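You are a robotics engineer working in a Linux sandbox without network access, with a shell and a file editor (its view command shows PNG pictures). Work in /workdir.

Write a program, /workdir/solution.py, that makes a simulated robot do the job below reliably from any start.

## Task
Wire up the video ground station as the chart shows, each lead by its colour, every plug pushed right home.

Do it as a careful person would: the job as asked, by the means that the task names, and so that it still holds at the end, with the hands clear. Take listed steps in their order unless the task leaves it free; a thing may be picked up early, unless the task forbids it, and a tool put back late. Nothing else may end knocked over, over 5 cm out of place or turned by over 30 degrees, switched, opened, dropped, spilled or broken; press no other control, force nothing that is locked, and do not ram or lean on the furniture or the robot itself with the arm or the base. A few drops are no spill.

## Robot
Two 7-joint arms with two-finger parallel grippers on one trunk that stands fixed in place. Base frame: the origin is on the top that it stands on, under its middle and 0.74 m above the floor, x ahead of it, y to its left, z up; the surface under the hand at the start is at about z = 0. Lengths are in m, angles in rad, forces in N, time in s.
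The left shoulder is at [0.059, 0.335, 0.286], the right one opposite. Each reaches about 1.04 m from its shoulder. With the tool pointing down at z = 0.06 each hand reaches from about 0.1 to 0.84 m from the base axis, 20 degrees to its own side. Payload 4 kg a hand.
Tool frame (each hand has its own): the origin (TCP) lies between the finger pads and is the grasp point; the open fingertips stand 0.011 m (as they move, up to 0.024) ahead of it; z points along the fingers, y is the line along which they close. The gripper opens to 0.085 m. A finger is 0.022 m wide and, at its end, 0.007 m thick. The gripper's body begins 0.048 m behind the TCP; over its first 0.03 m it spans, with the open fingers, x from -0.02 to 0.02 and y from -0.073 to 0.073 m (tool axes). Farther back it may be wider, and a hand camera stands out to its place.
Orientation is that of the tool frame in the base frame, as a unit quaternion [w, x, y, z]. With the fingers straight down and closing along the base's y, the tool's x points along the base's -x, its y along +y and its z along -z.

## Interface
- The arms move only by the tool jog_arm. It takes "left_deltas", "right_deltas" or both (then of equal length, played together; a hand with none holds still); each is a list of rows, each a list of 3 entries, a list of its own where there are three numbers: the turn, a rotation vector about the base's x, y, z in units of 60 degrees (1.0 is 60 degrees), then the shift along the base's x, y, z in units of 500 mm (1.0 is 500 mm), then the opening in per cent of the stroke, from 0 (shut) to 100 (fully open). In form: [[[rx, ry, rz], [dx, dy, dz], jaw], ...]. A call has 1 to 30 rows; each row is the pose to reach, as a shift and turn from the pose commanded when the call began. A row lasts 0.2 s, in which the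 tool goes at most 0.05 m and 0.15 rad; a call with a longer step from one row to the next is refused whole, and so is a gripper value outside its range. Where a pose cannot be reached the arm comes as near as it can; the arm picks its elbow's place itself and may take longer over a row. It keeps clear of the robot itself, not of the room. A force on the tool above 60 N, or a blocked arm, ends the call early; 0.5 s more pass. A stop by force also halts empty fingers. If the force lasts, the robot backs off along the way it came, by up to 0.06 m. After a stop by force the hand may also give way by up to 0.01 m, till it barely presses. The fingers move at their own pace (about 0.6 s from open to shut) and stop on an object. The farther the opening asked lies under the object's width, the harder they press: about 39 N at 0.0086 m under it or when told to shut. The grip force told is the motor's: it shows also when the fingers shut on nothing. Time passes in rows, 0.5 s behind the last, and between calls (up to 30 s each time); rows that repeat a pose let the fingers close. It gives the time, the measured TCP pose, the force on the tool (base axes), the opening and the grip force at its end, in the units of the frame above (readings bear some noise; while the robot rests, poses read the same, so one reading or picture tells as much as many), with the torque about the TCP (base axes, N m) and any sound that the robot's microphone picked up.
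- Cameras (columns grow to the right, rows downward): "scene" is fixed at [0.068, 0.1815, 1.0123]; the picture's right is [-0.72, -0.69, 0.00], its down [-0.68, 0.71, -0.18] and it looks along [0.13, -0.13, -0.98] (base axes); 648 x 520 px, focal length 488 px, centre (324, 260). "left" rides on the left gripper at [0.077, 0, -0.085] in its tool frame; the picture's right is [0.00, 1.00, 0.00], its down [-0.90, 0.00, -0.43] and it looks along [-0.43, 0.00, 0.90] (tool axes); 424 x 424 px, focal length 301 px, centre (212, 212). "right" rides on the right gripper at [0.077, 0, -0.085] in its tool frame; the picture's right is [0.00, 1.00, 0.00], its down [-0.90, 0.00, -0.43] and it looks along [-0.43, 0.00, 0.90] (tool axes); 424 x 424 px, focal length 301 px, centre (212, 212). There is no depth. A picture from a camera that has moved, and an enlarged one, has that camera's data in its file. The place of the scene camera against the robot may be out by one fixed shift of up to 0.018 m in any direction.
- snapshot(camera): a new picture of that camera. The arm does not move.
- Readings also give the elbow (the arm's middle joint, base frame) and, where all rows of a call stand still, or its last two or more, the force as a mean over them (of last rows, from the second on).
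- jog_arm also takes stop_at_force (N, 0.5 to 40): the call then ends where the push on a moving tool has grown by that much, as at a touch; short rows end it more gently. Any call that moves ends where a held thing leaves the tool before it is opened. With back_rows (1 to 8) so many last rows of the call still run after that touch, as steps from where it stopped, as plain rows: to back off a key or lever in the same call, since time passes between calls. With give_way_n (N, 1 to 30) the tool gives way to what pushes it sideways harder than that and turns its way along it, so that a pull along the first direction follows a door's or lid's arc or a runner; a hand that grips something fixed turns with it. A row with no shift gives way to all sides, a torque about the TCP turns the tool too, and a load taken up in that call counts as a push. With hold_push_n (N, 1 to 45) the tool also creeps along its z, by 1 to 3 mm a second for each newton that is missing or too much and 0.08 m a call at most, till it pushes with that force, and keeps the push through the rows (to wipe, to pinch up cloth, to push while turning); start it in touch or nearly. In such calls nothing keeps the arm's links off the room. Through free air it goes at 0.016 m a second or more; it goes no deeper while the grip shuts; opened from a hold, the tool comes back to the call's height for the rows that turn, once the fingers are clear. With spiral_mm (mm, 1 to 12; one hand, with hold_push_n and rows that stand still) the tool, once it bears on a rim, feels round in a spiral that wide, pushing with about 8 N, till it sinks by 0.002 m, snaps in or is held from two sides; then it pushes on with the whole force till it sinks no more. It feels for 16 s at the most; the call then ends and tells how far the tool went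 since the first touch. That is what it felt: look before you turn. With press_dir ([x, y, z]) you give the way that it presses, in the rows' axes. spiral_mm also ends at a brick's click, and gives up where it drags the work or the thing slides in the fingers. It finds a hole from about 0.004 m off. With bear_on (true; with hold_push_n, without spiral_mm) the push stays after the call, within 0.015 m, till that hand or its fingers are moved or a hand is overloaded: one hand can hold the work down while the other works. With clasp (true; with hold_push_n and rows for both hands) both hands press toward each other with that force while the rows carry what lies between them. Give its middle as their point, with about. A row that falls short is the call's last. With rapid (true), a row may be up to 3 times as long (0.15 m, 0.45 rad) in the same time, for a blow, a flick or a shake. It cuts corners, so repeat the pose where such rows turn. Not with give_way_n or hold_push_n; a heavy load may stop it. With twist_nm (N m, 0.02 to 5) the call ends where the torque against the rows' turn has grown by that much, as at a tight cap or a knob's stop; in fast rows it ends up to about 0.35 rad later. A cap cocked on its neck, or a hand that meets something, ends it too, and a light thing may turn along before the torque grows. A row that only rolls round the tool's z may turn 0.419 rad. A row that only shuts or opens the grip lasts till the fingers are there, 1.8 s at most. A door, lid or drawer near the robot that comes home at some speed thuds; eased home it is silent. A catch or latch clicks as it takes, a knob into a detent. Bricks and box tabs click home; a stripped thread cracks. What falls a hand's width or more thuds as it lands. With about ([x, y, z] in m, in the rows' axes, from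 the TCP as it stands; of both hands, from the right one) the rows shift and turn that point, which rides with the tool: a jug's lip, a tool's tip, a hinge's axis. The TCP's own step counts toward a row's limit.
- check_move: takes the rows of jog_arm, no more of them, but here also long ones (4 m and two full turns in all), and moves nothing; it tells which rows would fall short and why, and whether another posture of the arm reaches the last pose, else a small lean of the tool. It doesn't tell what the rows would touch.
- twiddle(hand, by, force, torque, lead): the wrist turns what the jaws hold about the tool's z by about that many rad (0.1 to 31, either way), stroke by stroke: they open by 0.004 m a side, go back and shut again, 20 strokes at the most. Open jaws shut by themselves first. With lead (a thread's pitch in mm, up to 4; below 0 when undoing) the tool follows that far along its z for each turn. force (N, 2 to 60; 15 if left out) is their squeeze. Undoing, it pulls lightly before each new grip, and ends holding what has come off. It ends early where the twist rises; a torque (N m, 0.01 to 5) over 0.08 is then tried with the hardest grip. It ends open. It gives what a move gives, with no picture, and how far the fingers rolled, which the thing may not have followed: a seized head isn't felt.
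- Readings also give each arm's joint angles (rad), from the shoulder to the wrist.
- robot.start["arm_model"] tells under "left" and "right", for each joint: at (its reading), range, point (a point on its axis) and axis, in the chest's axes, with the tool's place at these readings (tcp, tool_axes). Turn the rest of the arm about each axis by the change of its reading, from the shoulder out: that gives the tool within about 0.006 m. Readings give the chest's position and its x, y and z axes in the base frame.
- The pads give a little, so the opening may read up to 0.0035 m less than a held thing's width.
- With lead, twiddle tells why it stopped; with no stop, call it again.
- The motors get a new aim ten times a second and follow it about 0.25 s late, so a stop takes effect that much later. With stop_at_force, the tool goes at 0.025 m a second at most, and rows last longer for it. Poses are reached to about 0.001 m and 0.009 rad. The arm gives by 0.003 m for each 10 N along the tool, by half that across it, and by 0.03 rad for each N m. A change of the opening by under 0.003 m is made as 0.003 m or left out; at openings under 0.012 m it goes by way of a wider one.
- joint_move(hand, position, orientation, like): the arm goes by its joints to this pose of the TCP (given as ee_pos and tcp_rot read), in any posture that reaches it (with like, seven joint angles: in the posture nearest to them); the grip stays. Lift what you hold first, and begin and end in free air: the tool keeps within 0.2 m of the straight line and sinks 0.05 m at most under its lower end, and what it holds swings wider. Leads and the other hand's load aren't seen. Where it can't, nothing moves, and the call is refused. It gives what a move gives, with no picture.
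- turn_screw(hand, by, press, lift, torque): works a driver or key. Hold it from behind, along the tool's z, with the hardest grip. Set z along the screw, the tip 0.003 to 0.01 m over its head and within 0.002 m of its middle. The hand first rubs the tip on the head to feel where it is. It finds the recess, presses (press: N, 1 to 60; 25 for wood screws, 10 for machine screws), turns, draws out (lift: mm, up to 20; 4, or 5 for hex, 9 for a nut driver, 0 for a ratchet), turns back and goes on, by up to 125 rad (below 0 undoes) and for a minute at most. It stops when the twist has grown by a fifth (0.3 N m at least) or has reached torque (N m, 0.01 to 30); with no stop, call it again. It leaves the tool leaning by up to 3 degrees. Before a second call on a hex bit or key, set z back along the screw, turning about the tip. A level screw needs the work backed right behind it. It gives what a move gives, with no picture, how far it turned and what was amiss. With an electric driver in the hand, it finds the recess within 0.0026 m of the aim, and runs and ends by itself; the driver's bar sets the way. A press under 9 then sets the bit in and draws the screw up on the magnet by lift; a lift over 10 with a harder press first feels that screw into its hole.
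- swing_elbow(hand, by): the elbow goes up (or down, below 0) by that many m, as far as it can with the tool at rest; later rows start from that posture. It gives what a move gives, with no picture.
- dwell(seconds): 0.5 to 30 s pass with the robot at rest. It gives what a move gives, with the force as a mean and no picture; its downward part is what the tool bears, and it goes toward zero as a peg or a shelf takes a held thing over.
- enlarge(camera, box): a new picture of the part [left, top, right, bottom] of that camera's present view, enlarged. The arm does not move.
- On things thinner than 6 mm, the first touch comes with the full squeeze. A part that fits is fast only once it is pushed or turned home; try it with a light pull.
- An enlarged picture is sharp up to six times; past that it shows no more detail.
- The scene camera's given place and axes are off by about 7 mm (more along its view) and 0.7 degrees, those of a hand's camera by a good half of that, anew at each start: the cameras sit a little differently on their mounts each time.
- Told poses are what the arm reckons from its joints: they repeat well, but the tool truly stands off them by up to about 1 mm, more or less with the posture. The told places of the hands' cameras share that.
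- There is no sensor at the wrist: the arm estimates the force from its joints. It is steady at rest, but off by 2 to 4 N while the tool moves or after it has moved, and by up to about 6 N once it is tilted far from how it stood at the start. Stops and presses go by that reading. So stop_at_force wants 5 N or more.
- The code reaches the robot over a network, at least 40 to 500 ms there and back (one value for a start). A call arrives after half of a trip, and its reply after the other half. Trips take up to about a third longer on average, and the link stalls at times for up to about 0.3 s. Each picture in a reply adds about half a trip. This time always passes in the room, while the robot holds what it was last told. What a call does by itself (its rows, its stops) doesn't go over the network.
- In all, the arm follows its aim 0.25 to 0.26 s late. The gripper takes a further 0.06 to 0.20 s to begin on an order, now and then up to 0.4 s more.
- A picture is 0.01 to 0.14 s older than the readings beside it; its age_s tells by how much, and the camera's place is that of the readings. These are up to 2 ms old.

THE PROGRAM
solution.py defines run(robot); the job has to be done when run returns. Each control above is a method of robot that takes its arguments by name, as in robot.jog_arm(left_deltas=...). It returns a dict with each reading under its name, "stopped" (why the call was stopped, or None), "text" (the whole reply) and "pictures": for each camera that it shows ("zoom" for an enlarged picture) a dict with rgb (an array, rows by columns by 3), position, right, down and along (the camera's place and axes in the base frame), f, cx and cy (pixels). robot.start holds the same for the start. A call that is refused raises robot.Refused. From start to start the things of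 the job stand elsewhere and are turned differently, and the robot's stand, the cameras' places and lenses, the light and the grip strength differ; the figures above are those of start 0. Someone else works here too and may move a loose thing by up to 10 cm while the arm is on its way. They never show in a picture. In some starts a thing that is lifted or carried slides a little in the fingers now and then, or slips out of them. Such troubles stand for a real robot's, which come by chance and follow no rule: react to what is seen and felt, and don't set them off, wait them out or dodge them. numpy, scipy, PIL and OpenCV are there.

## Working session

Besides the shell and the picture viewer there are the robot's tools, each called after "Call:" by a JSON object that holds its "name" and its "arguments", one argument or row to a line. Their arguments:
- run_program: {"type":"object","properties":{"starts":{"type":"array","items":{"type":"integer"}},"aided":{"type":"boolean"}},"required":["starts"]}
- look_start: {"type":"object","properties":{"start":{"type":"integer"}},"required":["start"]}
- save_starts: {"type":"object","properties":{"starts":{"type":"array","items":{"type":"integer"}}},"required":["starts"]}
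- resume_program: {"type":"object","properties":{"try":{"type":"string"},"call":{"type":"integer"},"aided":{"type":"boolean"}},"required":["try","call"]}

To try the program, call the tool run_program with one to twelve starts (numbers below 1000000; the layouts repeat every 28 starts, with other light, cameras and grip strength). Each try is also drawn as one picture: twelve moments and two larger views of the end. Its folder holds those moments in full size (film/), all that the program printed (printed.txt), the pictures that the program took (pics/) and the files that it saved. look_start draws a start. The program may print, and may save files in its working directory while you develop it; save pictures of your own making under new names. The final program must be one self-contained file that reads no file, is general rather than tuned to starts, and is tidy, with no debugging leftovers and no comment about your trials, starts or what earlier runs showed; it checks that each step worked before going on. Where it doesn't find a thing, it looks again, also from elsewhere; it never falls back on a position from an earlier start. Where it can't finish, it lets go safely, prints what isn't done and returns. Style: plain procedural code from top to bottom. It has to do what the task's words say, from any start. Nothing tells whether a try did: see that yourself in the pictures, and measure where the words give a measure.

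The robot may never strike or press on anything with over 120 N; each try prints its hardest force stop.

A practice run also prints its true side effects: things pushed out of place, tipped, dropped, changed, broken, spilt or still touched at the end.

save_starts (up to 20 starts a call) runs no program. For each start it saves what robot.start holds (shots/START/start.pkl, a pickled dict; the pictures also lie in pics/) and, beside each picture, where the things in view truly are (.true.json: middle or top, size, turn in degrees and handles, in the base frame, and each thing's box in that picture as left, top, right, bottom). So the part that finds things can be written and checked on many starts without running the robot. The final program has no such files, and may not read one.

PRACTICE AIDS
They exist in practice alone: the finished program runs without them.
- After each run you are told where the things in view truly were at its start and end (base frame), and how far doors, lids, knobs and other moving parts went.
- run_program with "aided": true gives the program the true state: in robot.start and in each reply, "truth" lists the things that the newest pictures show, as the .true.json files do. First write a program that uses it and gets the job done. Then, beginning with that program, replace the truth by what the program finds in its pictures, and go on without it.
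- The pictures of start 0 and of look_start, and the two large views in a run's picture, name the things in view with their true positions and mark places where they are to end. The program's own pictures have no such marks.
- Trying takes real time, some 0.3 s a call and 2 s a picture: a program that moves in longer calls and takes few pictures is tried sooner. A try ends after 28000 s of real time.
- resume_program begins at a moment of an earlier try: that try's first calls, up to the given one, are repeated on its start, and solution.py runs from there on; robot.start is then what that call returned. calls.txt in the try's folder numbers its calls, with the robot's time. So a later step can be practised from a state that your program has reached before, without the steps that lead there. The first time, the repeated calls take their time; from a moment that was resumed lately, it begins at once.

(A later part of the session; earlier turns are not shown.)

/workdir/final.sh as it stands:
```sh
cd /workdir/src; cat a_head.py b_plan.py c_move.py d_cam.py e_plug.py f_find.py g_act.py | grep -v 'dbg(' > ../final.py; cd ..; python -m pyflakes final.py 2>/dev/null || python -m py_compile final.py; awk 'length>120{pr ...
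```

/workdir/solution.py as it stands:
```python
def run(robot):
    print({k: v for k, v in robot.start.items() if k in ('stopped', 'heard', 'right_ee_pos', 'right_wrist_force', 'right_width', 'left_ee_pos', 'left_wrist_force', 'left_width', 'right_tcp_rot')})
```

View /workdir/v/a.png

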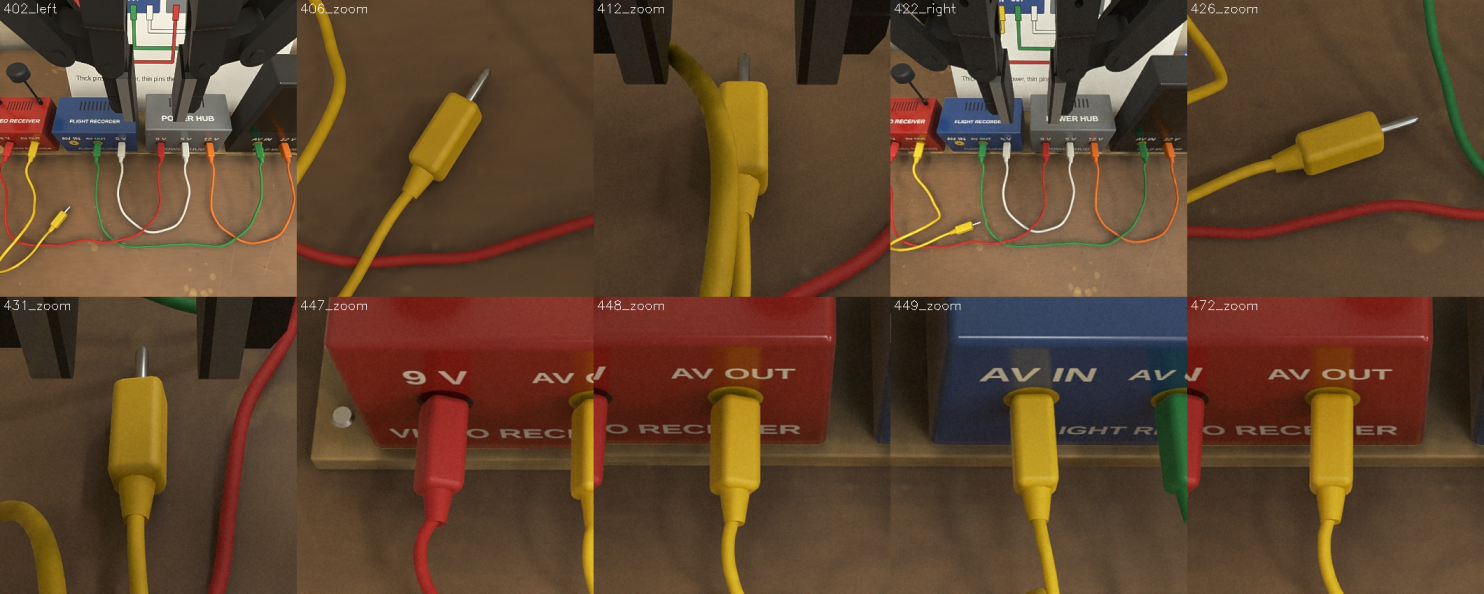

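```bash
cd /workdir && bash final.sh && cp final.py solution.py && cmp final.py final_029.py && wc -l solution.py && cat src/g_act*
```

```text
1379 final.py
1379 solution.py
# ---------------------------------------------------------------- poses and paths
# A hold is (the plug's centre in the tool frame, the tool's tilt against the plug).

def pinch_pose(point, yaw, tilt, clearance):
    """The pose with the fingertips at the point, but their lowest corner no nearer to the table than the clearance."""
    angles = np.array([yaw, tilt, 0.0])
    tip = np.r_[point[:2], max(point[2], clearance + 0.011 * abs(np.sin(tilt)))]
    return np.r_[tip - FINGERTIP * tool_axes(np.r_[0, 0, 0, angles])[:, 2], angles]


def grip_pose(plug, tilt, along, rise, flip=0.0):
    """The pose that takes the plug by its sides, with the fingertips so far along it and above its underside."""
    yaw, pitch = heading(plug)
    tip = on_plug(plug, [along, 0, 0]) + (rise - 0.006 + 0.011 * abs(np.sin(tilt))) * UP
    return pinch_pose(tip, yaw + flip, tilt + pitch * np.cos(flip), 0.0012)


def hold_of(plug, pose):
    return (plug[0] - pose[:3]) @ tool_axes(pose), pose[4] - heading(plug)[1]


def held_plug(hold, pose):
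    axes = tool_axes(pose)
    return pose[:3] + axes @ hold[0], axes @ turn("y", hold[1] - np.pi)


def holding(job, hold, centre, roll, yaw=0.0):
    """The pose that holds the plug level, with its centre and yaw given in the station frame."""
    angles = np.array([job["station"][3] + yaw, hold[1], roll])
    return np.r_[to_base(job["station"], centre) - tool_axes(np.r_[0, 0, 0, angles]) @ hold[0], angles]


def backed(pose, distance):
    return moved(pose, -distance * tool_axes(pose)[:, 2])


def raised(job, pose, inward):
    """A pose from which the arm can swing: above this one, and by the share 'inward' nearer to the table's middle."""
    place = to_station(job["station"], pose[:3])
    place = place + inward * ([-0.13, 0.03, 0.0] - place) * [1, 0.4, 0]
    return np.r_[to_base(job["station"], np.r_[place[:2], 0.15]), pose[3:]]


def plugging_paths(job, plug, cables, index):
    """Ways from above the plug, by a grip and the lane in front of the station, into the socket and away.
    Gives the paths, their costs and their grips."""
    paths, costs, grips = [], [], []
    x, y, _ = to_station(job["station"], plug[0])
    socket, yaw = SOCKETS[index], wrap(heading(plug)[0] - job["station"][3])
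    for tilt in (0.2, 0.42, 0.08, 0.58):
        options = [(tilt, -0.004, 0.0012), (tilt, -0.008, 0.0012), (tilt, -0.004, 0.0042)][:3 if tilt < 0.5 else 2]
        crowds = np.array([clutter(cables, grip_pose(plug, *option)) for option in options])
        grip_costs = np.where(crowds > 22 + 8 * job["setbacks"], np.inf, 0.04 * crowds + [0, 0.35, 0.45][:len(options)])
        dbg(job, 'clutter', tilt, crowds) if crowds.any() else None
        if np.isinf(grip_costs).all():
            continue
        option = options[grip_costs.argmin()]
        grip = grip_pose(plug, *option)
        hold = hold_of(plug, grip)
        spins = {yaw, yaw - 2 * np.pi * np.sign(yaw) * (abs(yaw) > 1.8)}
        for spin, roll, (lane, inward) in itertools.product(spins, ROLLS, ((-0.13, 0.2), (-0.08, 0.9))):
            grip = np.r_[grip[:3], job["station"][3] + spin, grip[4:]]
            between = [np.clip(x, -0.16, lane), y + 0.35 * (socket[1] - y), 0.075]
            via = holding(job, hold, between, 0.4 * roll, 0.6 * spin)
            front = holding(job, hold, [lane, socket[1], 0.075], roll)
            near, home = (holding(job, hold, socket + [depth, 0, 0], roll) for depth in (-0.044, -0.014))
            hover, away = backed(grip, 0.05), backed(home, 0.04)
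            paths.append([raised(job, hover, inward), hover, grip, hover, via, front, near, home, away,
                          raised(job, away, 0.8)])
            costs.append(grip_costs.min() + abs(tilt - 0.2) + 0.1 * abs(spin) + 0.8 * abs(roll) + 2 * lane)
            grips.append(option)
    return paths, costs, grips


def hoisting_paths(job, colour, plug, path, landing, side):
    """Variants of a plugging path, with the hand turned in many ways, that lift the whole lead clear and lay it down
    in a bow to the given side, the other plug at the landing place. Gives the paths and their costs."""
    centre, level = hold_of(plug, path[2])
    start = np.clip(to_station(job["station"], plug[0]), [-0.19, -0.27, 0], [-0.11, 0.31, 0])
    bow = np.array([[0.025, 0, 0.04], [0.025, 0, 0], [-0.06, 0.01, -0.08], [-0.08, 0.06, -0.14], [-0.06, 0.09, -0.19]])

    def over(place, share, yaw, tilt, roll):
        nose = tilt - level
        height = share * (CABLE_LENGTHS[colour] + 0.04 + 0.045 * np.sin(nose))
        return holding(job, (centre, tilt), place + turn("z", yaw) @ [0.062 * np.cos(nose), 0, height], roll, yaw)

    paths, costs = [], []
    for lift, share, width in np.minimum(job["dice"].uniform([0.65, 0.75, 0.3], [1.25, 1.6, 1.7], (600, 3)), 1):
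        first, second = job["dice"].uniform([[-0.8, 0.1, -0.5], [-0.5, 0.1, -0.5]], [[0.8, 0.7, 0.4], [1.0, 0.7, 0.65]])
        poses = [over(start + 0.03 * UP, lift, *first)]
        poses += [over(landing + offset * [width, width * side, share], share, *second) for offset in bow]
        paths.append(path[:4] + path[:1] + poses + path[5:])
        costs.append(2 * (1 - lift) + 5 * (1 - share) + (1 - width) + 0.1 * np.abs([first, second]).sum())
    return paths, costs


def crosses_leads(job, colour, plug, index):
    """Whether a loose lead's other plug would be dragged through plugged-in leads on its way to its socket."""
    (other,) = set(WIRING[colour]) - {index}
    y, goal = to_station(job["station"], plug[0])[1], SOCKETS[other, 1]
    return other not in job["seated"] and any((SOCKETS[k, 1] - y) * (SOCKETS[k, 1] - goal) < 0 for k in job["seated"])


def landing_place(job, colour, index):
    """Where to lay a hoisted lead's other plug, and on which side of that place the socket of the held one is."""
    span = SOCKETS[list(WIRING[colour]), 1].sum() - 2 * SOCKETS[index, 1]
    wish = np.array([-0.115, SOCKETS[index, 1] + np.sign(span) * max(0.7 * abs(span), 0.065), 0])
    survey(job, wish)
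    return free_places(job, colour, wish, 0.06)[0], -np.sign(span)


def handy_places(job, colour, plug, wish, radius, loops):
    """Up to three clear places near the wish from which a hand could take the plug to its socket."""
    survey(job, wish)
    places = []
    for place in free_places(job, colour, wish, radius, loops):
        laid = plug_at(to_base(job["station"], place + [-0.005, 0, 0.006]), job["station"][3])
        paths, costs, _ = plugging_paths(job, laid, np.zeros((0, 3)), empty_sockets(job, colour)[0])
        if len(places) < 3 and np.linalg.norm(laid[0] - plug[0]) > 0.03 and plan(job, paths, costs):
            places.append(place)
    return places


# ---------------------------------------------------------------- handling plugs

def close_on(job, grip):
    """Go down to the grip and shut the fingers."""
    settle(job, backed(grip, 0.022))
    move(job, grip, step=0.008, stop_at_force=15)
    dbg(job, 'down', 1000 * (measured(job) - grip), reading(job, 'wrist_force'))
    if np.linalg.norm(measured(job)[:3] - grip[:3]) > 0.0045:
        raise Trouble("the fingers met something on the way down")
    move(job, job["pose"], jaw=SHUT)
    dbg(job, 'shut', reading(job, 'width'), 1000 * (measured(job) - grip), reading(job, 'wrist_force'))


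def take(job, colour, plug, option, path):
    """From above, look at the plug once more and close the fingers on it. Gives the hold."""
    job["retreat"] = [path[1], path[0]]
    travel(job, path[1])
    view = look_closely(job, plug[0], 0.035)
    seen, (share,) = fit_plug([view], colour, plug, [0.005, 0.005, 0.0002, 0.03, 0.003, 0.1])
    dbg(job, 'hover', round(share, 2), 1000 * (seen[0] - plug[0]) @ plug[1], np.degrees(np.subtract(heading(seen), heading(plug))), truth=seen)
    if share < 0.5:
        raise Trouble("the plug is no longer where it was")
    grip = grip_pose(seen, *option)
    grip[3] = path[2][3] + wrap(grip[3] - path[2][3])
    close_on(job, grip)
    if not 0.0100 < reading(job, "width") < 0.0132:
        raise Trouble("the fingers did not close on the plug alone")
    job["lead"], job["retreat"] = colour, []
    centre, tilt = hold_of(seen, measured(job))
    return centre * [1, 0, 1], tilt


def carry(job, *poses, **options):
    travel(job, *poses, step=0.02, **options)


def pause(job, seconds):
    """Hold still while the cable, which is slow to follow its plug, comes to rest."""
    note(job, job["robot"].dwell(seconds=seconds))


def line_up(job, colour, hold, index):
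    """Look at the held plug and the socket together. Gives the holds worth trying, the likeliest first,
    and the socket's place as it is seen."""
    pose = measured(job)
    plug = held_plug(hold, pose)
    view = look_closely(job, on_plug(plug, [0.012, 0, 0]), 0.04)
    guesses = [(on_plug(plug, [0, 0, rise]), plug[1]) for rise in (0.0, 0.005, -0.005)]
    fits = [fit_plug([view], colour, guess, [0.003, 0.001, 0.001, 0.02, 0.15, 0.01], 0.003) for guess in guesses]
    seen, (share,) = max(fits, key=lambda fit: fit[1][0] - 10 * np.linalg.norm(fit[0][0] - plug[0]))
    sight = (plug[0] - view["position"]) / np.linalg.norm(plug[0] - view["position"])
    shift = seen[0] - plug[0]
    shift -= sight * (shift @ sight)
    nod = np.arcsin(seen[1][:, 0] @ plug[1][:, 2])
    slid = hold[0] + shift @ tool_axes(pose), hold[1] - np.sign(nod) * max(abs(nod) - 0.06, 0)
    holds = [slid, hold] if share > 0.55 + 60 * abs(shift[2]) else [hold, slid]
    pixel, score = socket_match(view, job["station"], index, 0.005)
    ray = view["axes"] @ np.r_[(pixel - view["centre"]) / view["f"], 1] @ turn("z", job["station"][3])
    eye = to_station(job["station"], view["position"])
    offset = (eye - ray * eye[0] / ray[0] - SOCKETS[index]) @ turn("x", pose[5]) * (score > 0.55)
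    dbg(job, 'line_up', round(share, 2), 1000 * shift @ plug[1], round(np.degrees(nod), 1), round(score, 2), 1000 * offset[1:], truth=plug)
    return holds, SOCKETS[index] + turn("x", pose[5]) @ (offset * [0, 1, 0.5])


def push(job, end):
    """Push the held plug firmly toward the pose. Tells whether it snapped home."""
    reply = move(job, end, step=0.002, stop_at_force=30)
    dbg(job, 'push', round(1000 * np.linalg.norm(measured(job)[:3] - end[:3]), 1), reply.get('heard'), reading(job, 'wrist_force'), reading(job, 'width'))
    return "snap" in str(reply.get("heard"))


def push_home(job, colour, first_hold, index, roll):
    """Line the plug up and push it in: higher or lower where its pin misses, at another slant where it jams."""
    holds, socket = line_up(job, colour, first_hold, index)
    pin = 0.014 if index in VIDEO_SOCKETS else 0.009
    for hold in holds:
        lifts, nods = [0.0, 0.0025, -0.0025], [0.008, 0.048, -0.032, 0.088]
        while lifts and nods:
            centre = socket + turn("x", roll) @ [-0.014 - pin, 0, lifts[0] - (0.014 + pin) * nods[0]]
            start, end = (holding(job, (hold[0], hold[1] + nods[0]), centre + [depth, 0, 0], roll)
                          for depth in (-0.005, pin + 0.016))
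            settle(job, start)
            if push(job, end):
                job["seated"][index] = colour
                return
            if reading(job, "width") < 0.008:
                raise Trouble("the plug slipped out of the fingers")
            depth = np.linalg.norm(measured(job)[:3] - start[:3]) - 0.005
            (lifts if depth < 0.003 else nods).pop(0)
            travel(job, start, step=0.004)
    raise Trouble("the plug did not go in")


def let_go(job, path):
    """Take the push off a seated plug, open the fingers and draw them back."""
    pose = measured(job)
    move(job, moved(pose, turn("z", job["station"][3]) @ [0.001, 0, 0]), step=0.006)
    dbg(job, 'eased', 1000 * (measured(job) - pose), reading(job, 'wrist_force'))
    move(job, job["pose"], jaw=OPEN)
    dbg(job, 'opened', 1000 * (measured(job) - pose), reading(job, 'wrist_force'))
    travel(job, backed(pose, 0.04), step=0.015)
    travel(job, path[-1])


def plug_in(job, colour, plug, cables, index):
    """Take the plug to the socket and push it home. False if no hand can do that from where the plug lies."""
    paths, costs, grips = plugging_paths(job, plug, cables, index)
    landing = None # dbg(
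    hoist = crosses_leads(job, colour, plug, index)
    if hoist:
        low = plan(job, paths, costs)
        if low is None:
            return False
        landing, side = landing_place(job, colour, index)
        paths, costs = hoisting_paths(job, colour, plug, paths[low[0]], landing, side)
        grips = [grips[low[0]]] * len(paths)
    choice = begin_path(job, paths, costs)
    dbg(job, 'plug_in', colour, index, len(paths), choice is not None and (job['hand'], grips[choice], paths[choice][2][3], paths[choice][-1][5]), landing, choice is not None and landing is not None and (paths[choice][6][2:], costs[choice]))
    if choice is None:
        return False
    path, roll = paths[choice], paths[choice][-1][5]
    hold = take(job, colour, plug, grips[choice], path)
    way = path[3:-4] + [holding(job, hold, SOCKETS[index] + [-0.044, 0, 0], roll)]
    if hoist:
        carry(job, *way[:4], stop_at_force=11)
        pause(job, 7)
    carry(job, *way[4 * hoist:])
    push_home(job, colour, hold, index, roll)
    job["unchecked"].add(index)
    let_go(job, path)
    return True


def forget_plug(job, index):
    """Count a socket as empty again; that accounts for one pop."""
    del job["seated"][index]
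    job["pops"] = max(job["pops"] - 1, 0)


def press_again(job, index, plug, suspect):
    """Grip a plug in its socket and push it home. A suspect one that doesn't snap is drawn out and put in anew."""
    colour = job["seated"].pop(index)
    flat = plug_at([0, 0, 0.006], 0.0)
    centre = SOCKETS[index] + [min(to_station(job["station"], plug[0])[0], -0.014), 0, 0]
    holds, paths, costs = [], [], []
    for tilt, roll in itertools.product((0.2, 0.42), ROLLS):
        holds.append(hold_of(flat, grip_pose(flat, tilt, -0.004, 0.0012)))
        grip = holding(job, holds[-1], centre, roll)
        top = raised(job, backed(grip, 0.04), 0.8)
        paths.append([top, backed(grip, 0.04), grip, backed(grip, 0.04), top])
        costs.append(tilt + abs(roll) + 3 * abs(np.sin(roll) - plug[1][2, 1]))
    choice = begin_path(job, paths, costs)
    job["seated"][index] = colour
    if choice is None:
        raise Trouble("no hand gets at the socket " + SOCKET_NAMES[index])
    path, hold, roll = paths[choice], holds[choice], paths[choice][2][5]
    job["retreat"] = path[3:]
    travel(job, path[1])
    close_on(job, path[2])
    if reading(job, "width") < 0.010:
        forget_plug(job, index)
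        raise Trouble("the plug has left its socket")
    if push(job, holding(job, hold, SOCKETS[index] + [0.002, 0, 0], roll)):
        job["pops"] = max(job["pops"] - 1, 0)
    elif suspect:
        job["lead"], job["retreat"] = colour, []
        move(job, holding(job, hold, SOCKETS[index] + [-0.044, 0, 0], roll), step=0.004)
        forget_plug(job, index)
        push_home(job, colour, hold, index, roll)
    let_go(job, path)
    job["retreat"] = []


def set_down(job, path):
    """Follow a path that ends: over the place, down, back up, away. The fingers open when they are down."""
    carry(job, *path[:-3])
    move(job, path[-3], step=0.01, stop_at_force=12)
    pause(job, 3)
    move(job, job["pose"], jaw=OPEN)
    travel(job, path[-2], step=0.015)
    travel(job, path[-1])


def shift_plug(job, colour, plug, cables, places):
    """Pick the plug up either way round and lay it down at one of the places. False if no hand can do that."""
    grips, paths, costs = [], [], []
    yaw = wrap(heading(plug)[0] - job["station"][3])
    for option in itertools.product((0.0, 0.3, -0.3, 0.6), (0.0, 0.01, -0.01), (0.0012,), (0.0, np.pi)):
        grip = grip_pose(plug, *option)
        crowd = clutter(cables, grip)
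        if crowd > 12 + 8 * job["setbacks"]:
            continue
        grip[3] = wrap(grip[3])
        centre = (plug[0] - grip[:3]) @ tool_axes(grip)
        for (rank, place), share, inward in itertools.product(enumerate(places), (1.0, 0.5), (0.2, 0.9)):
            angles = np.array([grip[3] - share * yaw, option[0], 0.0])
            laid = to_base(job["station"], place + 0.007 * UP)
            down = np.r_[laid - tool_axes(np.r_[0, 0, 0, angles]) @ centre, angles]
            hover, over = backed(grip, 0.06), backed(down, 0.06)
            paths.append([raised(job, hover, inward), hover, grip, hover, over, down, over, raised(job, over, 0.2)])
            costs.append(0.04 * crowd + np.abs(option[:2]) @ [0.5, 30] + 0.4 * (abs(yaw) * (1 - share) + rank))
            grips.append(option)
    choice = begin_path(job, paths, costs)
    dbg(job, 'shift', colour, len(places), len(paths), choice is not None and (job['hand'], grips[choice], to_station(job['station'], paths[choice][5][:3])[:2]))
    if choice is None:
        return False
    take(job, colour, plug, grips[choice], paths[choice])
    set_down(job, paths[choice][3:])
    return True


def drag_plug(job, colour, plug, places):
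    """Pull the plug to one of the places by a free stretch of its cable. False if no hand can do that."""
    view = survey(job, to_station(job["station"], on_plug(plug, [-0.04, 0, 0])))
    track = trace_cable(view, colour, plug)
    maps = lead_maps(view)
    taken = (maps.pop(colour) > 0.4).astype(np.uint8)
    if len(track) > 1:
        cv2.polylines(taken, [project(view, [point for point, _, _ in track]).astype(np.int32)], False, 0, 6)
    taken[np.max(list(maps.values()), 0) > 0.4] = 2
    anchors = to_base(job["station"], SOCKETS[list(job["seated"].keys() & WIRING[colour])] - [0.037, 0, 0])
    room = np.stack(np.meshgrid(np.arange(-0.013, 0.014, 0.002), np.arange(-0.018, 0.019, 0.002),
                                FINGERTIP - np.array([0.002, 0.012, 0.025, 0.04])), -1).reshape(1, -1, 3)
    paths, costs = [], []
    for (point, yaw, length), flip, tilt in itertools.product(track[1:-2:2][:14], (0.0, np.pi), (0.0, 0.35, -0.35)):
        grip = pinch_pose(point * [1, 1, 0], wrap(yaw + flip), tilt, 0.0003)
        crowd = sample(view, taken, grip[:3] + room @ tool_axes(grip).T).mean()
        if crowd > 0.08 + 0.03 * job["setbacks"]:
            continue
        for (rank, target), share in itertools.product(enumerate(to_base(job["station"], places)), (1.0, 0.4)):
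            way = (target - plug[0]) * [1, 1, 0] / np.linalg.norm((target - plug[0])[:2])
            spin = np.clip(wrap(np.arctan2(way[1], way[0]) - yaw), -0.8, 0.8)
            down = pinch_pose(target + way * length * share, grip[3] + spin * share, tilt, 0.006)
            hover, over = backed(grip, 0.05), backed(down, 0.045)
            if any(np.linalg.norm(down[:2] - anchor[:2]) > CABLE_LENGTHS[colour] - length - 0.03 for anchor in anchors):
                continue
            paths.append([raised(job, hover, 0.6), hover, grip, hover, over, down, over, raised(job, over, 0.2)])
            costs.append(40 * crowd + 6 * length + abs(tilt) - 0.5 * share + 0.3 * rank)
    choice = begin_path(job, paths, costs)
    dbg(job, 'drag', colour, len(places), len(paths), choice is not None and (job['hand'], to_station(job['station'], paths[choice][2][:3])[:2], paths[choice][2][3:5], to_station(job['station'], paths[choice][5][:3])[:2], costs[choice]))
    if choice is None:
        return False
    path = paths[choice]
    job["retreat"] = [path[1], path[0]]
    travel(job, path[1])
    close_on(job, path[2])
    if reading(job, "width") > 0.0045:
        raise Trouble("the fingers did not close on the one cable alone")
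    job["lead"], job["retreat"] = colour, []
    set_down(job, path[3:])
    return True


def lay_down(job):
    """Lay what the hand carries on a clear place nearby."""
    pose = job["pose"]
    x, y, _ = to_station(job["station"], pose[:3])
    here = np.array([min(x, -0.08), y, 0.0])
    clear = np.r_[to_base(job["station"], here + max(pose[2], 0.06) * UP), pose[3:]]
    square = np.array([pose[3] + wrap(2 * (job["station"][3] - pose[3])) / 2, 0.2])
    paths = []
    for place, share in itertools.product(free_places(job, job["lead"], here, 0.15) + [here], (0.0, 0.5, 1.0)):
        down = pinch_pose(to_base(job["station"], place), *(pose[3:5] + share * (square - pose[3:5])), 0.003)
        over = backed(down, 0.06)
        paths.append([pose, clear, over, down, over, raised(job, over, 0.2)])
    joints = np.tile(job["joints"][job["hand"]], (len(paths), 1))
    strains = np.r_[path_strain(job, job["hand"], joints, np.array(paths))[:-1], 0]
    set_down(job, paths[np.argmax(strains < 1)][1:])


def recover(job):
    """After a mishap, put down whatever is carried and bring the hand up to where it can swing."""
    for _ in range(2):
        job["pose"] = measured(job)
        if job["jaw"] == SHUT and not job["retreat"] and reading(job, "width") > 0.001:
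            with contextlib.suppress(Trouble, job["robot"].Refused):
                lay_down(job)
    if job["jaw"] == SHUT:
        move(job, job["pose"], jaw=OPEN)
    if job["pose"][2] < 0.14:
        hover = backed(job["pose"], 0.04)
        move(job, *(job["retreat"] or [hover, raised(job, hover, 0.6)]), step=0.02)
    job["retreat"] = []


# ---------------------------------------------------------------- the job

def clear_the_way(job, colour):
    """Lay one end of this lead aside, if both lie where the loops of other leads will cover them.
    Tells whether an end was seen to lie clear."""
    loops, wish = ASIDE[colour]
    found = search(job, colour, 2)[:2]
    if not all(under_loop(to_station(job["station"], plug[0]), loops) for plug in found):
        return True
    for rough in sorted(found, key=lambda plug: np.linalg.norm(to_station(job["station"], plug[0]) - wish)):
        places = handy_places(job, colour, rough, np.array(wish), 0.075, loops)
        plug, cables = measure(job, colour, rough)
        if plug and shift_plug(job, colour, plug, cables, places):
            break
    return False


def work_on(job, colour):
    """Plug in one end of this lead, or else bring an end to where it can be taken. Tells whether one went in."""
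    sockets, loops = empty_sockets(job, colour), finished_leads(job)
    found = search(job, colour, len(sockets))
    places = [to_station(job["station"], plug[0]) for plug in found[:len(sockets)]]
    order = np.argsort([under_loop(place, loops) + abs(place[1] - SOCKETS[sockets[0], 1]) for place in places])
    by_cable = job["setbacks"] % 4 == 3
    ends = []
    for rough in [found[k] for k in order] + found[len(sockets):4]:
        if ends and job["setbacks"] < 4 and under_loop(to_station(job["station"], rough[0]), loops, 0.0):
            continue  # lifting the end that lies within a loop could hook that lead
        plug, cables = measure(job, colour, rough)
        if plug and all(np.linalg.norm(plug[0] - other[0]) > 0.01 for other, _ in ends):
            ends.append((plug, cables))
            if not by_cable and any(plug_in(job, colour, plug, cables, index) for index in sockets):
                return True
        if len(ends) == len(sockets):
            break
    ends = ends or [(rough, None) for rough in found[:1]]
    targets = []
    for plug, cables in ends:
        near = to_station(job["station"], on_plug(plug, [-0.04, 0, 0]))
        targets.append(handy_places(job, colour, plug, near, 0.25, loops if len(sockets) == 2 else ()))
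        targets[-1].append(np.array([-0.13, 0.5 * SOCKETS[sockets[0], 1], 0]))
        if not by_cable and cables is not None and shift_plug(job, colour, plug, cables, targets[-1]):
            return False
    for (plug, _), places in zip(ends, targets):
        if drag_plug(job, colour, plug, places):
            return False
    raise Trouble("no hand can get at the " + colour + " lead")


def inspect(job, tolerance):
    """Check the plugs that were put in. Press again those whose fault is over the tolerance, and others until each
    pop that was heard is accounted for by a plug that is gone or one that snaps home."""
    job["unchecked"] = set(job["seated"])
    for fault, index, plug in check_sockets(job):
        if np.isinf(fault) and job["pops"]:
            forget_plug(job, index)
        elif fault > tolerance or job["pops"]:
            press_again(job, index, plug, fault > 1 and job["pops"] > 0)
        else:
            job["unchecked"].remove(index)
    job["pops"] = 0


def attempt(job, step, *details):
    """Do a step and give its result. After a mishap, bring the hand to safety and give False."""
    try:
        return step(job, *details)
    except (Trouble, job["robot"].Refused) as trouble:
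        dbg(job, 'TROUBLE', *details, trouble)
        print("Setback:", trouble)
        with contextlib.suppress(job["robot"].Refused):
            recover(job)
        return False


def wire_up(job):
    """Plug in the leads in their order; one that keeps failing is put off until after the others."""
    for colour in ASIDE:
        for setbacks in range(4):
            job["setbacks"] = setbacks
            if attempt(job, clear_the_way, colour):
                break
    job["setbacks"] = 0
    tries, inspections = dict.fromkeys(WIRING, 0), 0
    for _ in range(MOST_STEPS):
        waiting = [colour for colour in WIRING if empty_sockets(job, colour)]
        if job["pops"] or job["unchecked"] and not waiting and inspections < 5:
            inspections += 1
            attempt(job, inspect, min(0.4 * inspections, 1))
        elif waiting:
            inspections = 0
            colour = min(waiting, key=lambda colour: tries[colour] // 8)
            tries[colour] += 1
            job["setbacks"] = 0 if attempt(job, work_on, colour) else job["setbacks"] + 1
        else:
            return


def run(robot):
    job = new_job(robot)
    if attempt(job, set_up) or attempt(job, set_up):
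        wire_up(job)
    attempt(job, park)
    for colour, sockets in WIRING.items():
        for index in sockets:
            if index not in job["seated"]:
                print("Not done: the", colour, "lead is not in the socket", SOCKET_NAMES[index])
            elif index in job["unchecked"]:
                print("Not sure: the", colour, "plug may not be right home in the socket", SOCKET_NAMES[index])
```

```bash
cd /workdir && cat src/a_head* src/c_move* src/d_cam*
```

```text
"""Wire up the video ground station: ten plugs, each found, picked up and pushed home.

A tool pose is [x, y, z, yaw, tilt, roll] in the base frame. With all angles zero the fingers point
down and the hand camera is on the robot's side; tilt swings the fingertips forward, roll to the left.
The station frame lies on the table under the socket faces, x into the sockets and y to the left.
"""
import contextlib
import itertools

import cv2
import numpy as np
from scipy.optimize import least_squares
from scipy.spatial.transform import Rotation

HANDS = ("left", "right")
UP = np.array([0.0, 0.0, 1.0])

# The sockets from left to right, and the two that the chart joins with each lead, in the order of work.
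SOCKET_NAMES = ("receiver 9 V", "receiver AV OUT", "recorder AV IN", "recorder AV OUT", "recorder 5 V",
                "hub 9 V", "hub 5 V", "hub 12 V", "monitor AV IN", "monitor 12 V")
SOCKETS = np.array([[0.0, y, 0.048] for y in
                    (0.282, 0.238, 0.168, 0.125, 0.082, 0.013, -0.030, -0.073, -0.160, -0.205)])
VIDEO_SOCKETS = (1, 2, 3, 8)
WIRING = {"orange": (9, 7), "green": (8, 3), "white": (6, 4), "red": (5, 0), "yellow": (1, 2)}
CABLE_LENGTHS = {"orange": 0.33, "green": 0.5, "white": 0.29, "red": 0.5, "yellow": 0.28}
# Leads that may lie where others will hang: which others, and a place (station frame) that those leave free.
ASIDE = {"yellow": (("orange",), (-0.12, -0.29, 0.0)), "red": (("orange", "green"), (-0.225, -0.2, 0.0))}

# Each lead against the table, in its full colour and paled by glare: the logarithms of red over green,
# of green over blue and (scaled) of the brightness.
LEAD_TINTS = {"green": ((-0.95, 0.25, 0.1), (-0.85, 0.07, 0.15)), "red": ((0.72, -0.19, 0.27), (0.25, -0.3, 0.3)),
              "orange": ((0.3, 0.45, 0.33), (-0.02, 0.15, 0.33)), "white": ((-0.23, -0.24, 0.4), (-0.3, -0.34, 0.35)),
              "yellow": ((-0.17, 0.7, 0.33), (-0.32, 0.14, 0.33))}
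# For each lead, a mix of red, green and blue in which its edges stand out.
LEAD_CONTRASTS = {"green": (-1, 1, 0), "red": (1, -1, 0), "orange": (1, -0.1, -0.9), "white": (-0.6, 0, 1),
                  "yellow": (0.3, 0.7, -1)}
SURVEY_PLACES = ((-0.12, 0.03), (-0.09, 0.3), (-0.11, -0.24), (-0.01, 0.36), (-0.22, 0.2), (-0.22, -0.15))

# Keep-out boxes as x, y and z ranges: round the station in its frame, round the robot in the base frame.
STATION_BOXES = np.array([
    [[0.000, 0.075], [0.211, 0.309], [0.0, 0.086]],     # receiver
    [[0.000, 0.075], [0.056, 0.194], [0.0, 0.086]],     # recorder
    [[0.000, 0.075], [-0.099, 0.039], [0.0, 0.097]],    # hub
    [[0.000, 0.055], [-0.293, -0.117], [0.0, 0.200]],   # monitor
    [[-0.008, 0.085], [-0.315, 0.330], [0.0, 0.014]],   # board
    [[0.040, 0.076], [0.205, 0.311], [0.0, 0.167]],     # antennas
    [[0.130, 0.300], [-0.300, 0.330], [0.0, 0.270]],    # chart
    [[-0.210, 0.300], [-0.800, -0.372], [0.0, 0.055]],  # the work next door
    [[0.280, 1.000], [-2.000, 2.000], [-1.0, 2.000]],   # back wall
    [[-2.000, 2.000], [0.450, 1.000], [-1.0, 2.000]]])  # side wall
SEATED_BOX = np.array([[-0.045, 0.0], [-0.006, 0.006], [-0.006, 0.006]])
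ROBOT_BOXES = np.array([
    [[-0.10, 0.07], [-0.06, 0.06], [0.0, 0.11]],        # foot of the mast
    [[-0.06, 0.025], [-0.025, 0.025], [0.0, 1.10]],     # mast
    [[0.00, 0.11], [0.28, 0.385], [0.0, 0.30]],         # arm bases
    [[0.00, 0.11], [-0.385, -0.28], [0.0, 0.30]],
    [[-1.00, -0.10], [-2.00, 2.00], [0.0, 2.00]]])      # behind the robot

# The hand as balls (x, y, z, radius) in the tool frame: fingers, knuckles, body, camera and wrist.
HAND_BALLS = np.array(
    [[x, s * y, z, r] for s in (-1, 1) for x, y, z, r in
     [(0, 0.016, 0.013, 0.009), (0, 0.022, -0.005, 0.013), (0, 0.035, -0.025, 0.017), (0, 0.047, -0.05, 0.02),
      (0, 0.035, -0.075, 0.022), (-0.043, 0.012, -0.093, 0.014), (-0.043, 0.012, -0.11, 0.014),
      (0.082, 0.008, -0.1, 0.022), (0.058, 0.027, -0.15, 0.024)]]
    + [[0, 0, -0.11, 0.039], [0, 0, -0.14, 0.039], [0, 0, -0.18, 0.045], [0, 0, -0.23, 0.047]])
CAMERA_IN_TOOL = np.array([0.077, 0.0, -0.085])
FINGERTIP = 0.0235
ROLLS = (0.0, 0.25, -0.25, 0.5, -0.5)
OPEN, SHUT = 25, 0
MOST_STEPS = 80
HOME = np.array([0.5, 0.2, -0.3, 1.6, 0.1, 1.35, 2.3])
PARKED = np.array([0.0, 0.0, 0.0, 0.6, 0.0, 1.7, 2.8])


class Trouble(Exception):
    """A step did not work out."""


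# ---------------------------------------------------------------- geometry

def turn(axis, angle):
    """Rotation matrices about x, y or z."""
    vector = np.asarray(angle, float)[..., None] * np.eye(3)["xyz".index(axis)]
    return Rotation.from_rotvec(vector.reshape(-1, 3)).as_matrix().reshape(vector.shape[:-1] + (3, 3))


def tool_axes(pose):
    pose = np.asarray(pose)
    return turn("z", pose[..., 3]) @ turn("x", pose[..., 5]) @ turn("y", np.pi - pose[..., 4])


def wrap(angle):
    return (angle + np.pi) % (2 * np.pi) - np.pi


def moved(pose, shift):
    return np.r_[pose[:3] + shift, pose[3:]]


def to_base(station, points):
    """Station-frame points in the base frame; a station is [x, y, z, yaw]."""
    return np.asarray(points) @ turn("z", station[3]).T + station[:3]


def to_station(station, points):
    return (np.asarray(points) - station[:3]) @ turn("z", station[3])


def box_distance(points, boxes):
    """Distance from each point to the nearest box, negative inside it."""
    outside = np.abs(points[..., None, :] - boxes.mean(2)) - (boxes[..., 1] - boxes[..., 0]) / 2
    return (np.linalg.norm(np.maximum(outside, 0), axis=-1) + np.minimum(outside.max(-1), 0)).min(-1)


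def free_space(job, points):
    """Distance from each point to the station with its seated plugs, the room and the robot's stand."""
    boxes = np.concatenate([STATION_BOXES, SOCKETS[list(job["seated"]), :, None] + SEATED_BOX])
    return np.minimum(box_distance(to_station(job["station"], points), boxes), box_distance(points, ROBOT_BOXES))


def aim(target, distance, ahead, yaw, tilt, roll=0.0):
    """The pose whose camera sees the target at this distance, by the angle 'ahead' in front of the tool's z."""
    angles = np.array([yaw, tilt, roll])
    in_tool = CAMERA_IN_TOOL + distance * np.array([-np.sin(ahead), 0, np.cos(ahead)])
    return np.r_[target - tool_axes(np.r_[0, 0, 0, angles]) @ in_tool, angles]


# ---------------------------------------------------------------- moving

def note(job, reply):
    """Keep the readings of a reply, and count the pops of plugs that come loose."""
    job["reply"] = reply
    job["pops"] += str(reply.get("heard")).count("pop")
    job["joints"] = {hand: np.array(reply[hand + "_joint angles"]) for hand in HANDS}
    return reply


def reading(job, name):
    return np.array(job["reply"][job["hand"] + "_" + name])


def measured(job):
    """The working hand's measured pose, with its yaw taken near the commanded one."""
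    axes = Rotation.from_quat(np.roll(reading(job, "tcp_rot"), -1)).as_matrix() @ turn("y", np.pi)
    yaw, roll, pitch = Rotation.from_matrix(axes).as_euler("ZXY")
    return np.r_[reading(job, "ee_pos"), job["pose"][3] + wrap(yaw - job["pose"][3]), -pitch, roll]


def move(job, *poses, jaw=None, step=0.04, **options):
    """Take the working hand through the poses; returns the last reply, also where the move ends early."""
    job["jaw"] = job["jaw"] if jaw is None else jaw
    rows, last = [], job["pose"]
    for pose in poses:
        way = pose - last
        count = int(max(np.linalg.norm(way[:3]) / step, np.abs(way[3:]).sum() / 0.11)) + 1
        rows += [last + way * k / count for k in range(1, count + 1)]
        last = pose
    for first in range(0, len(rows), 26):
        start, part = job["pose"], np.array(rows[first:first + 26])
        spins = Rotation.from_matrix(tool_axes(part) @ tool_axes(start).T).as_rotvec() / np.radians(60)
        shifts = (part - start)[:, :3] / 0.5
        deltas = [[spin, shift, job["jaw"]] for spin, shift in zip(spins.tolist(), shifts.tolist())]
        reply = note(job, job["robot"].jog_arm(**{job["hand"] + "_deltas": deltas}, **options))
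        job["pose"] = part[-1]
        if reply["stopped"] or np.linalg.norm(reading(job, "ee_pos") - part[-1, :3]) > 0.02:
            job["pose"] = measured(job)
            break
    return reply


def travel(job, *poses, **options):
    """A move through free air, which has to arrive."""
    reply = move(job, *poses, **options)
    job["pose"] = measured(job)
    if reply["stopped"] or np.linalg.norm(job["pose"][:3] - poses[-1][:3]) > 0.02:
        raise Trouble(reply["stopped"] or "the hand fell short of its goal")


def settle(job, pose):
    """Travel to the pose, and make up for what the arm lacks there."""
    for _ in range(3):
        travel(job, pose, step=0.015)
        if np.abs((job["pose"] - pose) * [1, 1, 1, 0.08, 0.08, 0.05]).max() < 0.0006:
            break


def swing(job, goal):
    """Take the working arm to a posture along a straight line in joint space."""
    hand = job["hand"]
    start = job["joints"][hand]
    count = int(np.abs(goal - start)[:6].max() / 1.0) + 1
    for k in range(1, count + 1):
        joints = start + (goal - start) * k / count
        tcp, axes, _, _ = forward(job, hand, joints[None])
        quaternion = np.roll(Rotation.from_matrix(axes[0]).as_quat(), 1)
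        reply = note(job, job["robot"].joint_move(hand=hand, position=tcp[0].tolist(),
                                                  orientation=quaternion.tolist(), like=joints.tolist()))
        job["pose"] = measured(job)
        if reply["stopped"]:
            raise Trouble(reply["stopped"])


def park(job):
    """Fold the working arm up, out of the other's way."""
    hand = job["hand"]
    now = job["joints"][hand]
    goal = PARKED.copy()
    goal[6] = np.round(now[6] / PARKED[6]) * PARKED[6]
    if swing_strain(job, hand, now, goal[None])[0] >= 1:
        swing(job, HOME)
        goal = PARKED
    swing(job, goal)


def begin_path(job, paths, costs, hands=HANDS):
    """Bring a hand to the first pose of the best path that it can follow; returns that path's index, or None."""
    found = plan(job, paths, costs, hands)
    if found is None:
        return None
    index, hand, stops = found
    if hand != job["hand"]:
        park(job)
        job["hand"] = hand
    for joints in stops:
        swing(job, joints)
    job["pose"] = np.array(paths[index][0])
    job["pose"] = measured(job)
    job["station"] = job["stations"].get(hand, job["station"])
    return index


# ---------------------------------------------------------------- pictures

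def remount(picture, error):
    """The picture as a view, with the camera's place corrected by the error of its mount."""
    axes = np.column_stack([picture["right"], picture["down"], picture["along"]])
    return {"rgb": picture["rgb"], "f": picture["f"], "centre": np.array([picture["cx"], picture["cy"]]),
            "position": picture["position"] + axes @ error[:3],
            "axes": axes @ Rotation.from_rotvec(error[3:6]).as_matrix()}


def project(view, points):
    local = (np.asarray(points) - view["position"]) @ view["axes"]
    return view["centre"] + view["f"] * local[..., :2] / np.maximum(local[..., 2:], 1e-3)


def sample(view, image, points, outside=0):
    """An image's values where a two-dimensional array of points appears in the view."""
    pixels = (project(view, points) - 0.5).astype(np.float32)
    return cv2.remap(image, pixels[..., 0], pixels[..., 1], cv2.INTER_LINEAR, borderValue=outside)


def grid(origin, across, down, columns, rows):
    return origin + np.arange(columns)[:, None] * across + np.arange(rows)[:, None, None] * down


def raw_picture(job):
    return job["robot"].snapshot(camera=job["hand"])["pictures"][job["hand"]]


def as_view(job, picture):
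    return dict(remount(picture, job["mounts"][job["hand"]]), table=job["cameras"][job["hand"]]["table"])


def look(job):
    return as_view(job, raw_picture(job))


def enlarged(job, corner, side):
    """A view of a square part of the picture, given in pixels."""
    left, top, side = int(corner[0]), int(corner[1]), int(side)
    reply = job["robot"].enlarge(camera=job["hand"], box=[left, top, left + side, top + side])
    return as_view(job, reply["pictures"]["zoom"])


def look_closely(job, point, radius):
    """An enlarged view of what lies within the radius round the point."""
    pose = measured(job)
    local = (point - pose[:3]) @ tool_axes(pose)
    camera = job["cameras"][job["hand"]]
    size = camera["rgb"].shape[0]
    half = np.clip(camera["f"] * radius / np.linalg.norm(local - camera["position"]), size / 12, size / 2)
    return enlarged(job, np.clip(project(camera, local), half, size - half) - half, 2 * half)


def table_colour(job, views):
    """The usual colour of the table in front of the station."""
    points = grid(np.array([-0.25, -0.3, 0]), np.array([0.004, 0, 0]), np.array([0, 0.004, 0]), 58, 170)
    colours = np.vstack([sample(view, view["rgb"], to_base(job["station"], points)).reshape(-1, 3) for view in views])
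    return np.median(colours[colours.min(1) > 15], 0)


# ---------------------------------------------------------------- the station

def socket_match(view, station, index, reach):
    """Where a socket appears near its expected place, and how well it matches."""
    pitch = 0.0003
    half = 36 if index in VIDEO_SOCKETS else 18
    radius = np.hypot(*np.mgrid[-half:half + 1, -half:half + 1]) * pitch
    side = half + int(reach / pitch)
    corner = SOCKETS[index] + np.array([0, 1, 1]) * side * pitch
    face = grid(corner, np.array([0, -pitch, 0]), np.array([0, 0, -pitch]), 2 * side + 1, 2 * side + 1)
    patch = sample(view, view["rgb"].astype(np.float32), to_base(station, face))
    if index in VIDEO_SOCKETS:
        image, shape = patch[..., 1] - patch[..., 2], (radius < 0.008) & (radius > 0.0025)
    else:
        image, shape = patch.mean(2), np.abs(radius - 0.0036) < 0.0005
    scores = cv2.matchTemplate(image, cv2.GaussianBlur(shape.astype(np.float32), (0, 0), 2), cv2.TM_CCOEFF_NORMED)
    _, score, _, (column, row) = cv2.minMaxLoc(scores)
    inside = 0 < min(row, column) and max(row, column) < len(scores) - 1
    return project(view, to_base(station, face[row + half, column + half])), score * inside


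def socket_sightings(view, station, reach):
    """(socket, pixel) for each socket that is plainly seen."""
    sightings = []
    for index, pixel in enumerate(project(view, to_base(station, SOCKETS))):
        if np.all(np.abs(pixel - view["centre"]) < view["centre"] - 15):
            pixel, score = socket_match(view, station, index, reach)
            if score > (0.75 if index in VIDEO_SOCKETS else 0.62):
                sightings.append((index, pixel))
    return sightings


def guess_station(view):
    """The station pose that puts its four yellow video sockets on yellow spots of the view."""
    rgb = view["rgb"].astype(np.float32)
    yellow = np.minimum(rgb[..., 0], rgb[..., 1]) - rgb[..., 2]
    spots = np.sqrt(np.maximum(cv2.GaussianBlur(yellow, (0, 0), 2.5) - cv2.GaussianBlur(yellow, (0, 0), 8), 0))
    origins = grid(np.array([0.26, -0.15, 0.0]), np.array([0.002, 0, 0]), np.array([0, 0.002, 0]), 150, 200)
    guesses = []
    for yaw in np.arange(-0.2, 0.201, 0.01):
        score = sum(sample(view, spots, origins + turn("z", yaw) @ SOCKETS[index]) for index in VIDEO_SOCKETS)
        guesses.append((score.max(), np.r_[origins[np.unravel_index(score.argmax(), score.shape)], yaw]))
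    likely = [station for _, station in sorted(guesses, key=lambda guess: -guess[0])[:12]]
    return max(likely, key=lambda station: len(socket_sightings(view, station, 0.005)))


def adjust(pictures, station, reaches):
    """Fit the camera's mount and the station's pose to the sockets in the pictures, which are sought within each of
    the reaches in turn. Also gives how many sockets fit."""
    values = np.r_[np.zeros(6), station]
    for reach in reaches:
        seen = [socket_sightings(remount(picture, values), values[6:], reach) for picture in pictures]

        def residuals(values):
            sockets = to_base(values[6:], SOCKETS)
            errors = [project(remount(picture, values), sockets[index]) - pixel
                      for picture, sightings in zip(pictures, seen) for index, pixel in sightings]
            priors = np.r_[values[:3] / 0.012, values[3:6] / 0.02, values[8] / 0.001, (values[6:] - station) / 0.1]
            return np.concatenate([priors] + errors)

        fit = least_squares(residuals, values, loss="soft_l1", f_scale=0.5, x_scale=0.001)
        values = fit.x
    return values[:6], values[6:], int((np.linalg.norm(fit.fun[11:].reshape(-1, 2), axis=1) < 1.2).sum())


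def find_station(job):
    """Look ahead from above the table's near edge until the row of sockets is recognised."""
    for y in (0.1, -0.05, 0.2):
        paths = [[aim(np.array([0.41, y, 0.05]), 0.44, 0.38, 0.0, tilt)] for tilt in (0.35, 0.25, 0.15)]
        if begin_path(job, paths, [0, 0.3, 0.6]) is None:
            continue
        picture = raw_picture(job)
        _, station, count = adjust([picture], guess_station(remount(picture, np.zeros(6))), (0.008, 0.004))
        if count >= 3:
            job["station"] = station
            return
    raise Trouble("the ground station was not found")


def calibrate(job, hand):
    """Measure the station and the camera's mount with this hand, from several directions."""
    station, pictures = job["station"], []
    side = 1 if hand == "left" else -1
    for y, yaw, distance in ((0.15, 0.0, 0.24), (0.05, 0.65, 0.27), (0.05, -0.6, 0.27), (-0.1, 0.0, 0.26),
                             (0.1, 0.3, 0.3), (0.0, -0.3, 0.3), (0.2, 0.0, 0.34)):
        options = list(itertools.product((0.35, 0.2, 0.05), (0.0, -0.06 * side, -0.12 * side)))
        paths = [[aim(to_base(station, [0, y + aside, 0.048]), distance, 0.38, station[3] + yaw, tilt)]
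                 for tilt, aside in options]
        if begin_path(job, paths, [2 * (0.35 - tilt) + 4 * abs(aside) for tilt, aside in options], [hand]) is not None:
            pictures.append(raw_picture(job))
        if len(pictures) >= 4:
            mount, fitted, count = adjust(pictures, station, (0.022, 0.012, 0.004))
            if count >= 14:
                job["mounts"][hand], job["stations"][hand], job["station"] = mount, fitted, fitted
                pose = measured(job)
                camera = remount(pictures[-1], mount)
                camera["position"] = (camera["position"] - pose[:3]) @ tool_axes(pose)
                camera["axes"] = tool_axes(pose).T @ camera["axes"]
                camera["table"] = table_colour(job, [remount(picture, mount) for picture in pictures])
                job["cameras"][hand] = camera
                return
    raise Trouble("the " + hand + " camera could not make out the sockets")


def set_up(job):
    """Park the left arm, find the station and calibrate both hands on it."""
    rows = [[[0, 0, 0], [0, 0, 0], OPEN]]
    note(job, job["robot"].jog_arm(left_deltas=rows, right_deltas=rows))
    park(job)
    job["hand"] = "right"
    find_station(job)
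    for hand in ("right", "left"):
        calibrate(job, hand)
    return True


def new_job(robot):
    """All that the program keeps track of."""
    job = {"robot": robot, "model": robot.start["arm_model"], "chest": np.array(robot.start["chest position"]),
           "hand": "left", "pose": np.zeros(6), "jaw": OPEN,  # the working hand and what it was last told
           "lead": None, "retreat": [],                       # what it took last, and its way back from a grip
           "station": np.array([0.36, 0.1, 0.0, 0.0]),        # only places the keep-out boxes until it is found
           "stations": {}, "mounts": {}, "cameras": {},       # what each hand's calibration gave
           "seated": {}, "unchecked": set(), "pops": 0,       # sockets filled, those not yet inspected, pops heard
           "setbacks": 0, "dice": np.random.default_rng(0)}
    job["other arm"] = {hand: skeleton(job, other, PARKED[None])[0][0] for hand, other in (HANDS, HANDS[::-1])}
    note(job, robot.start)
    return job
```

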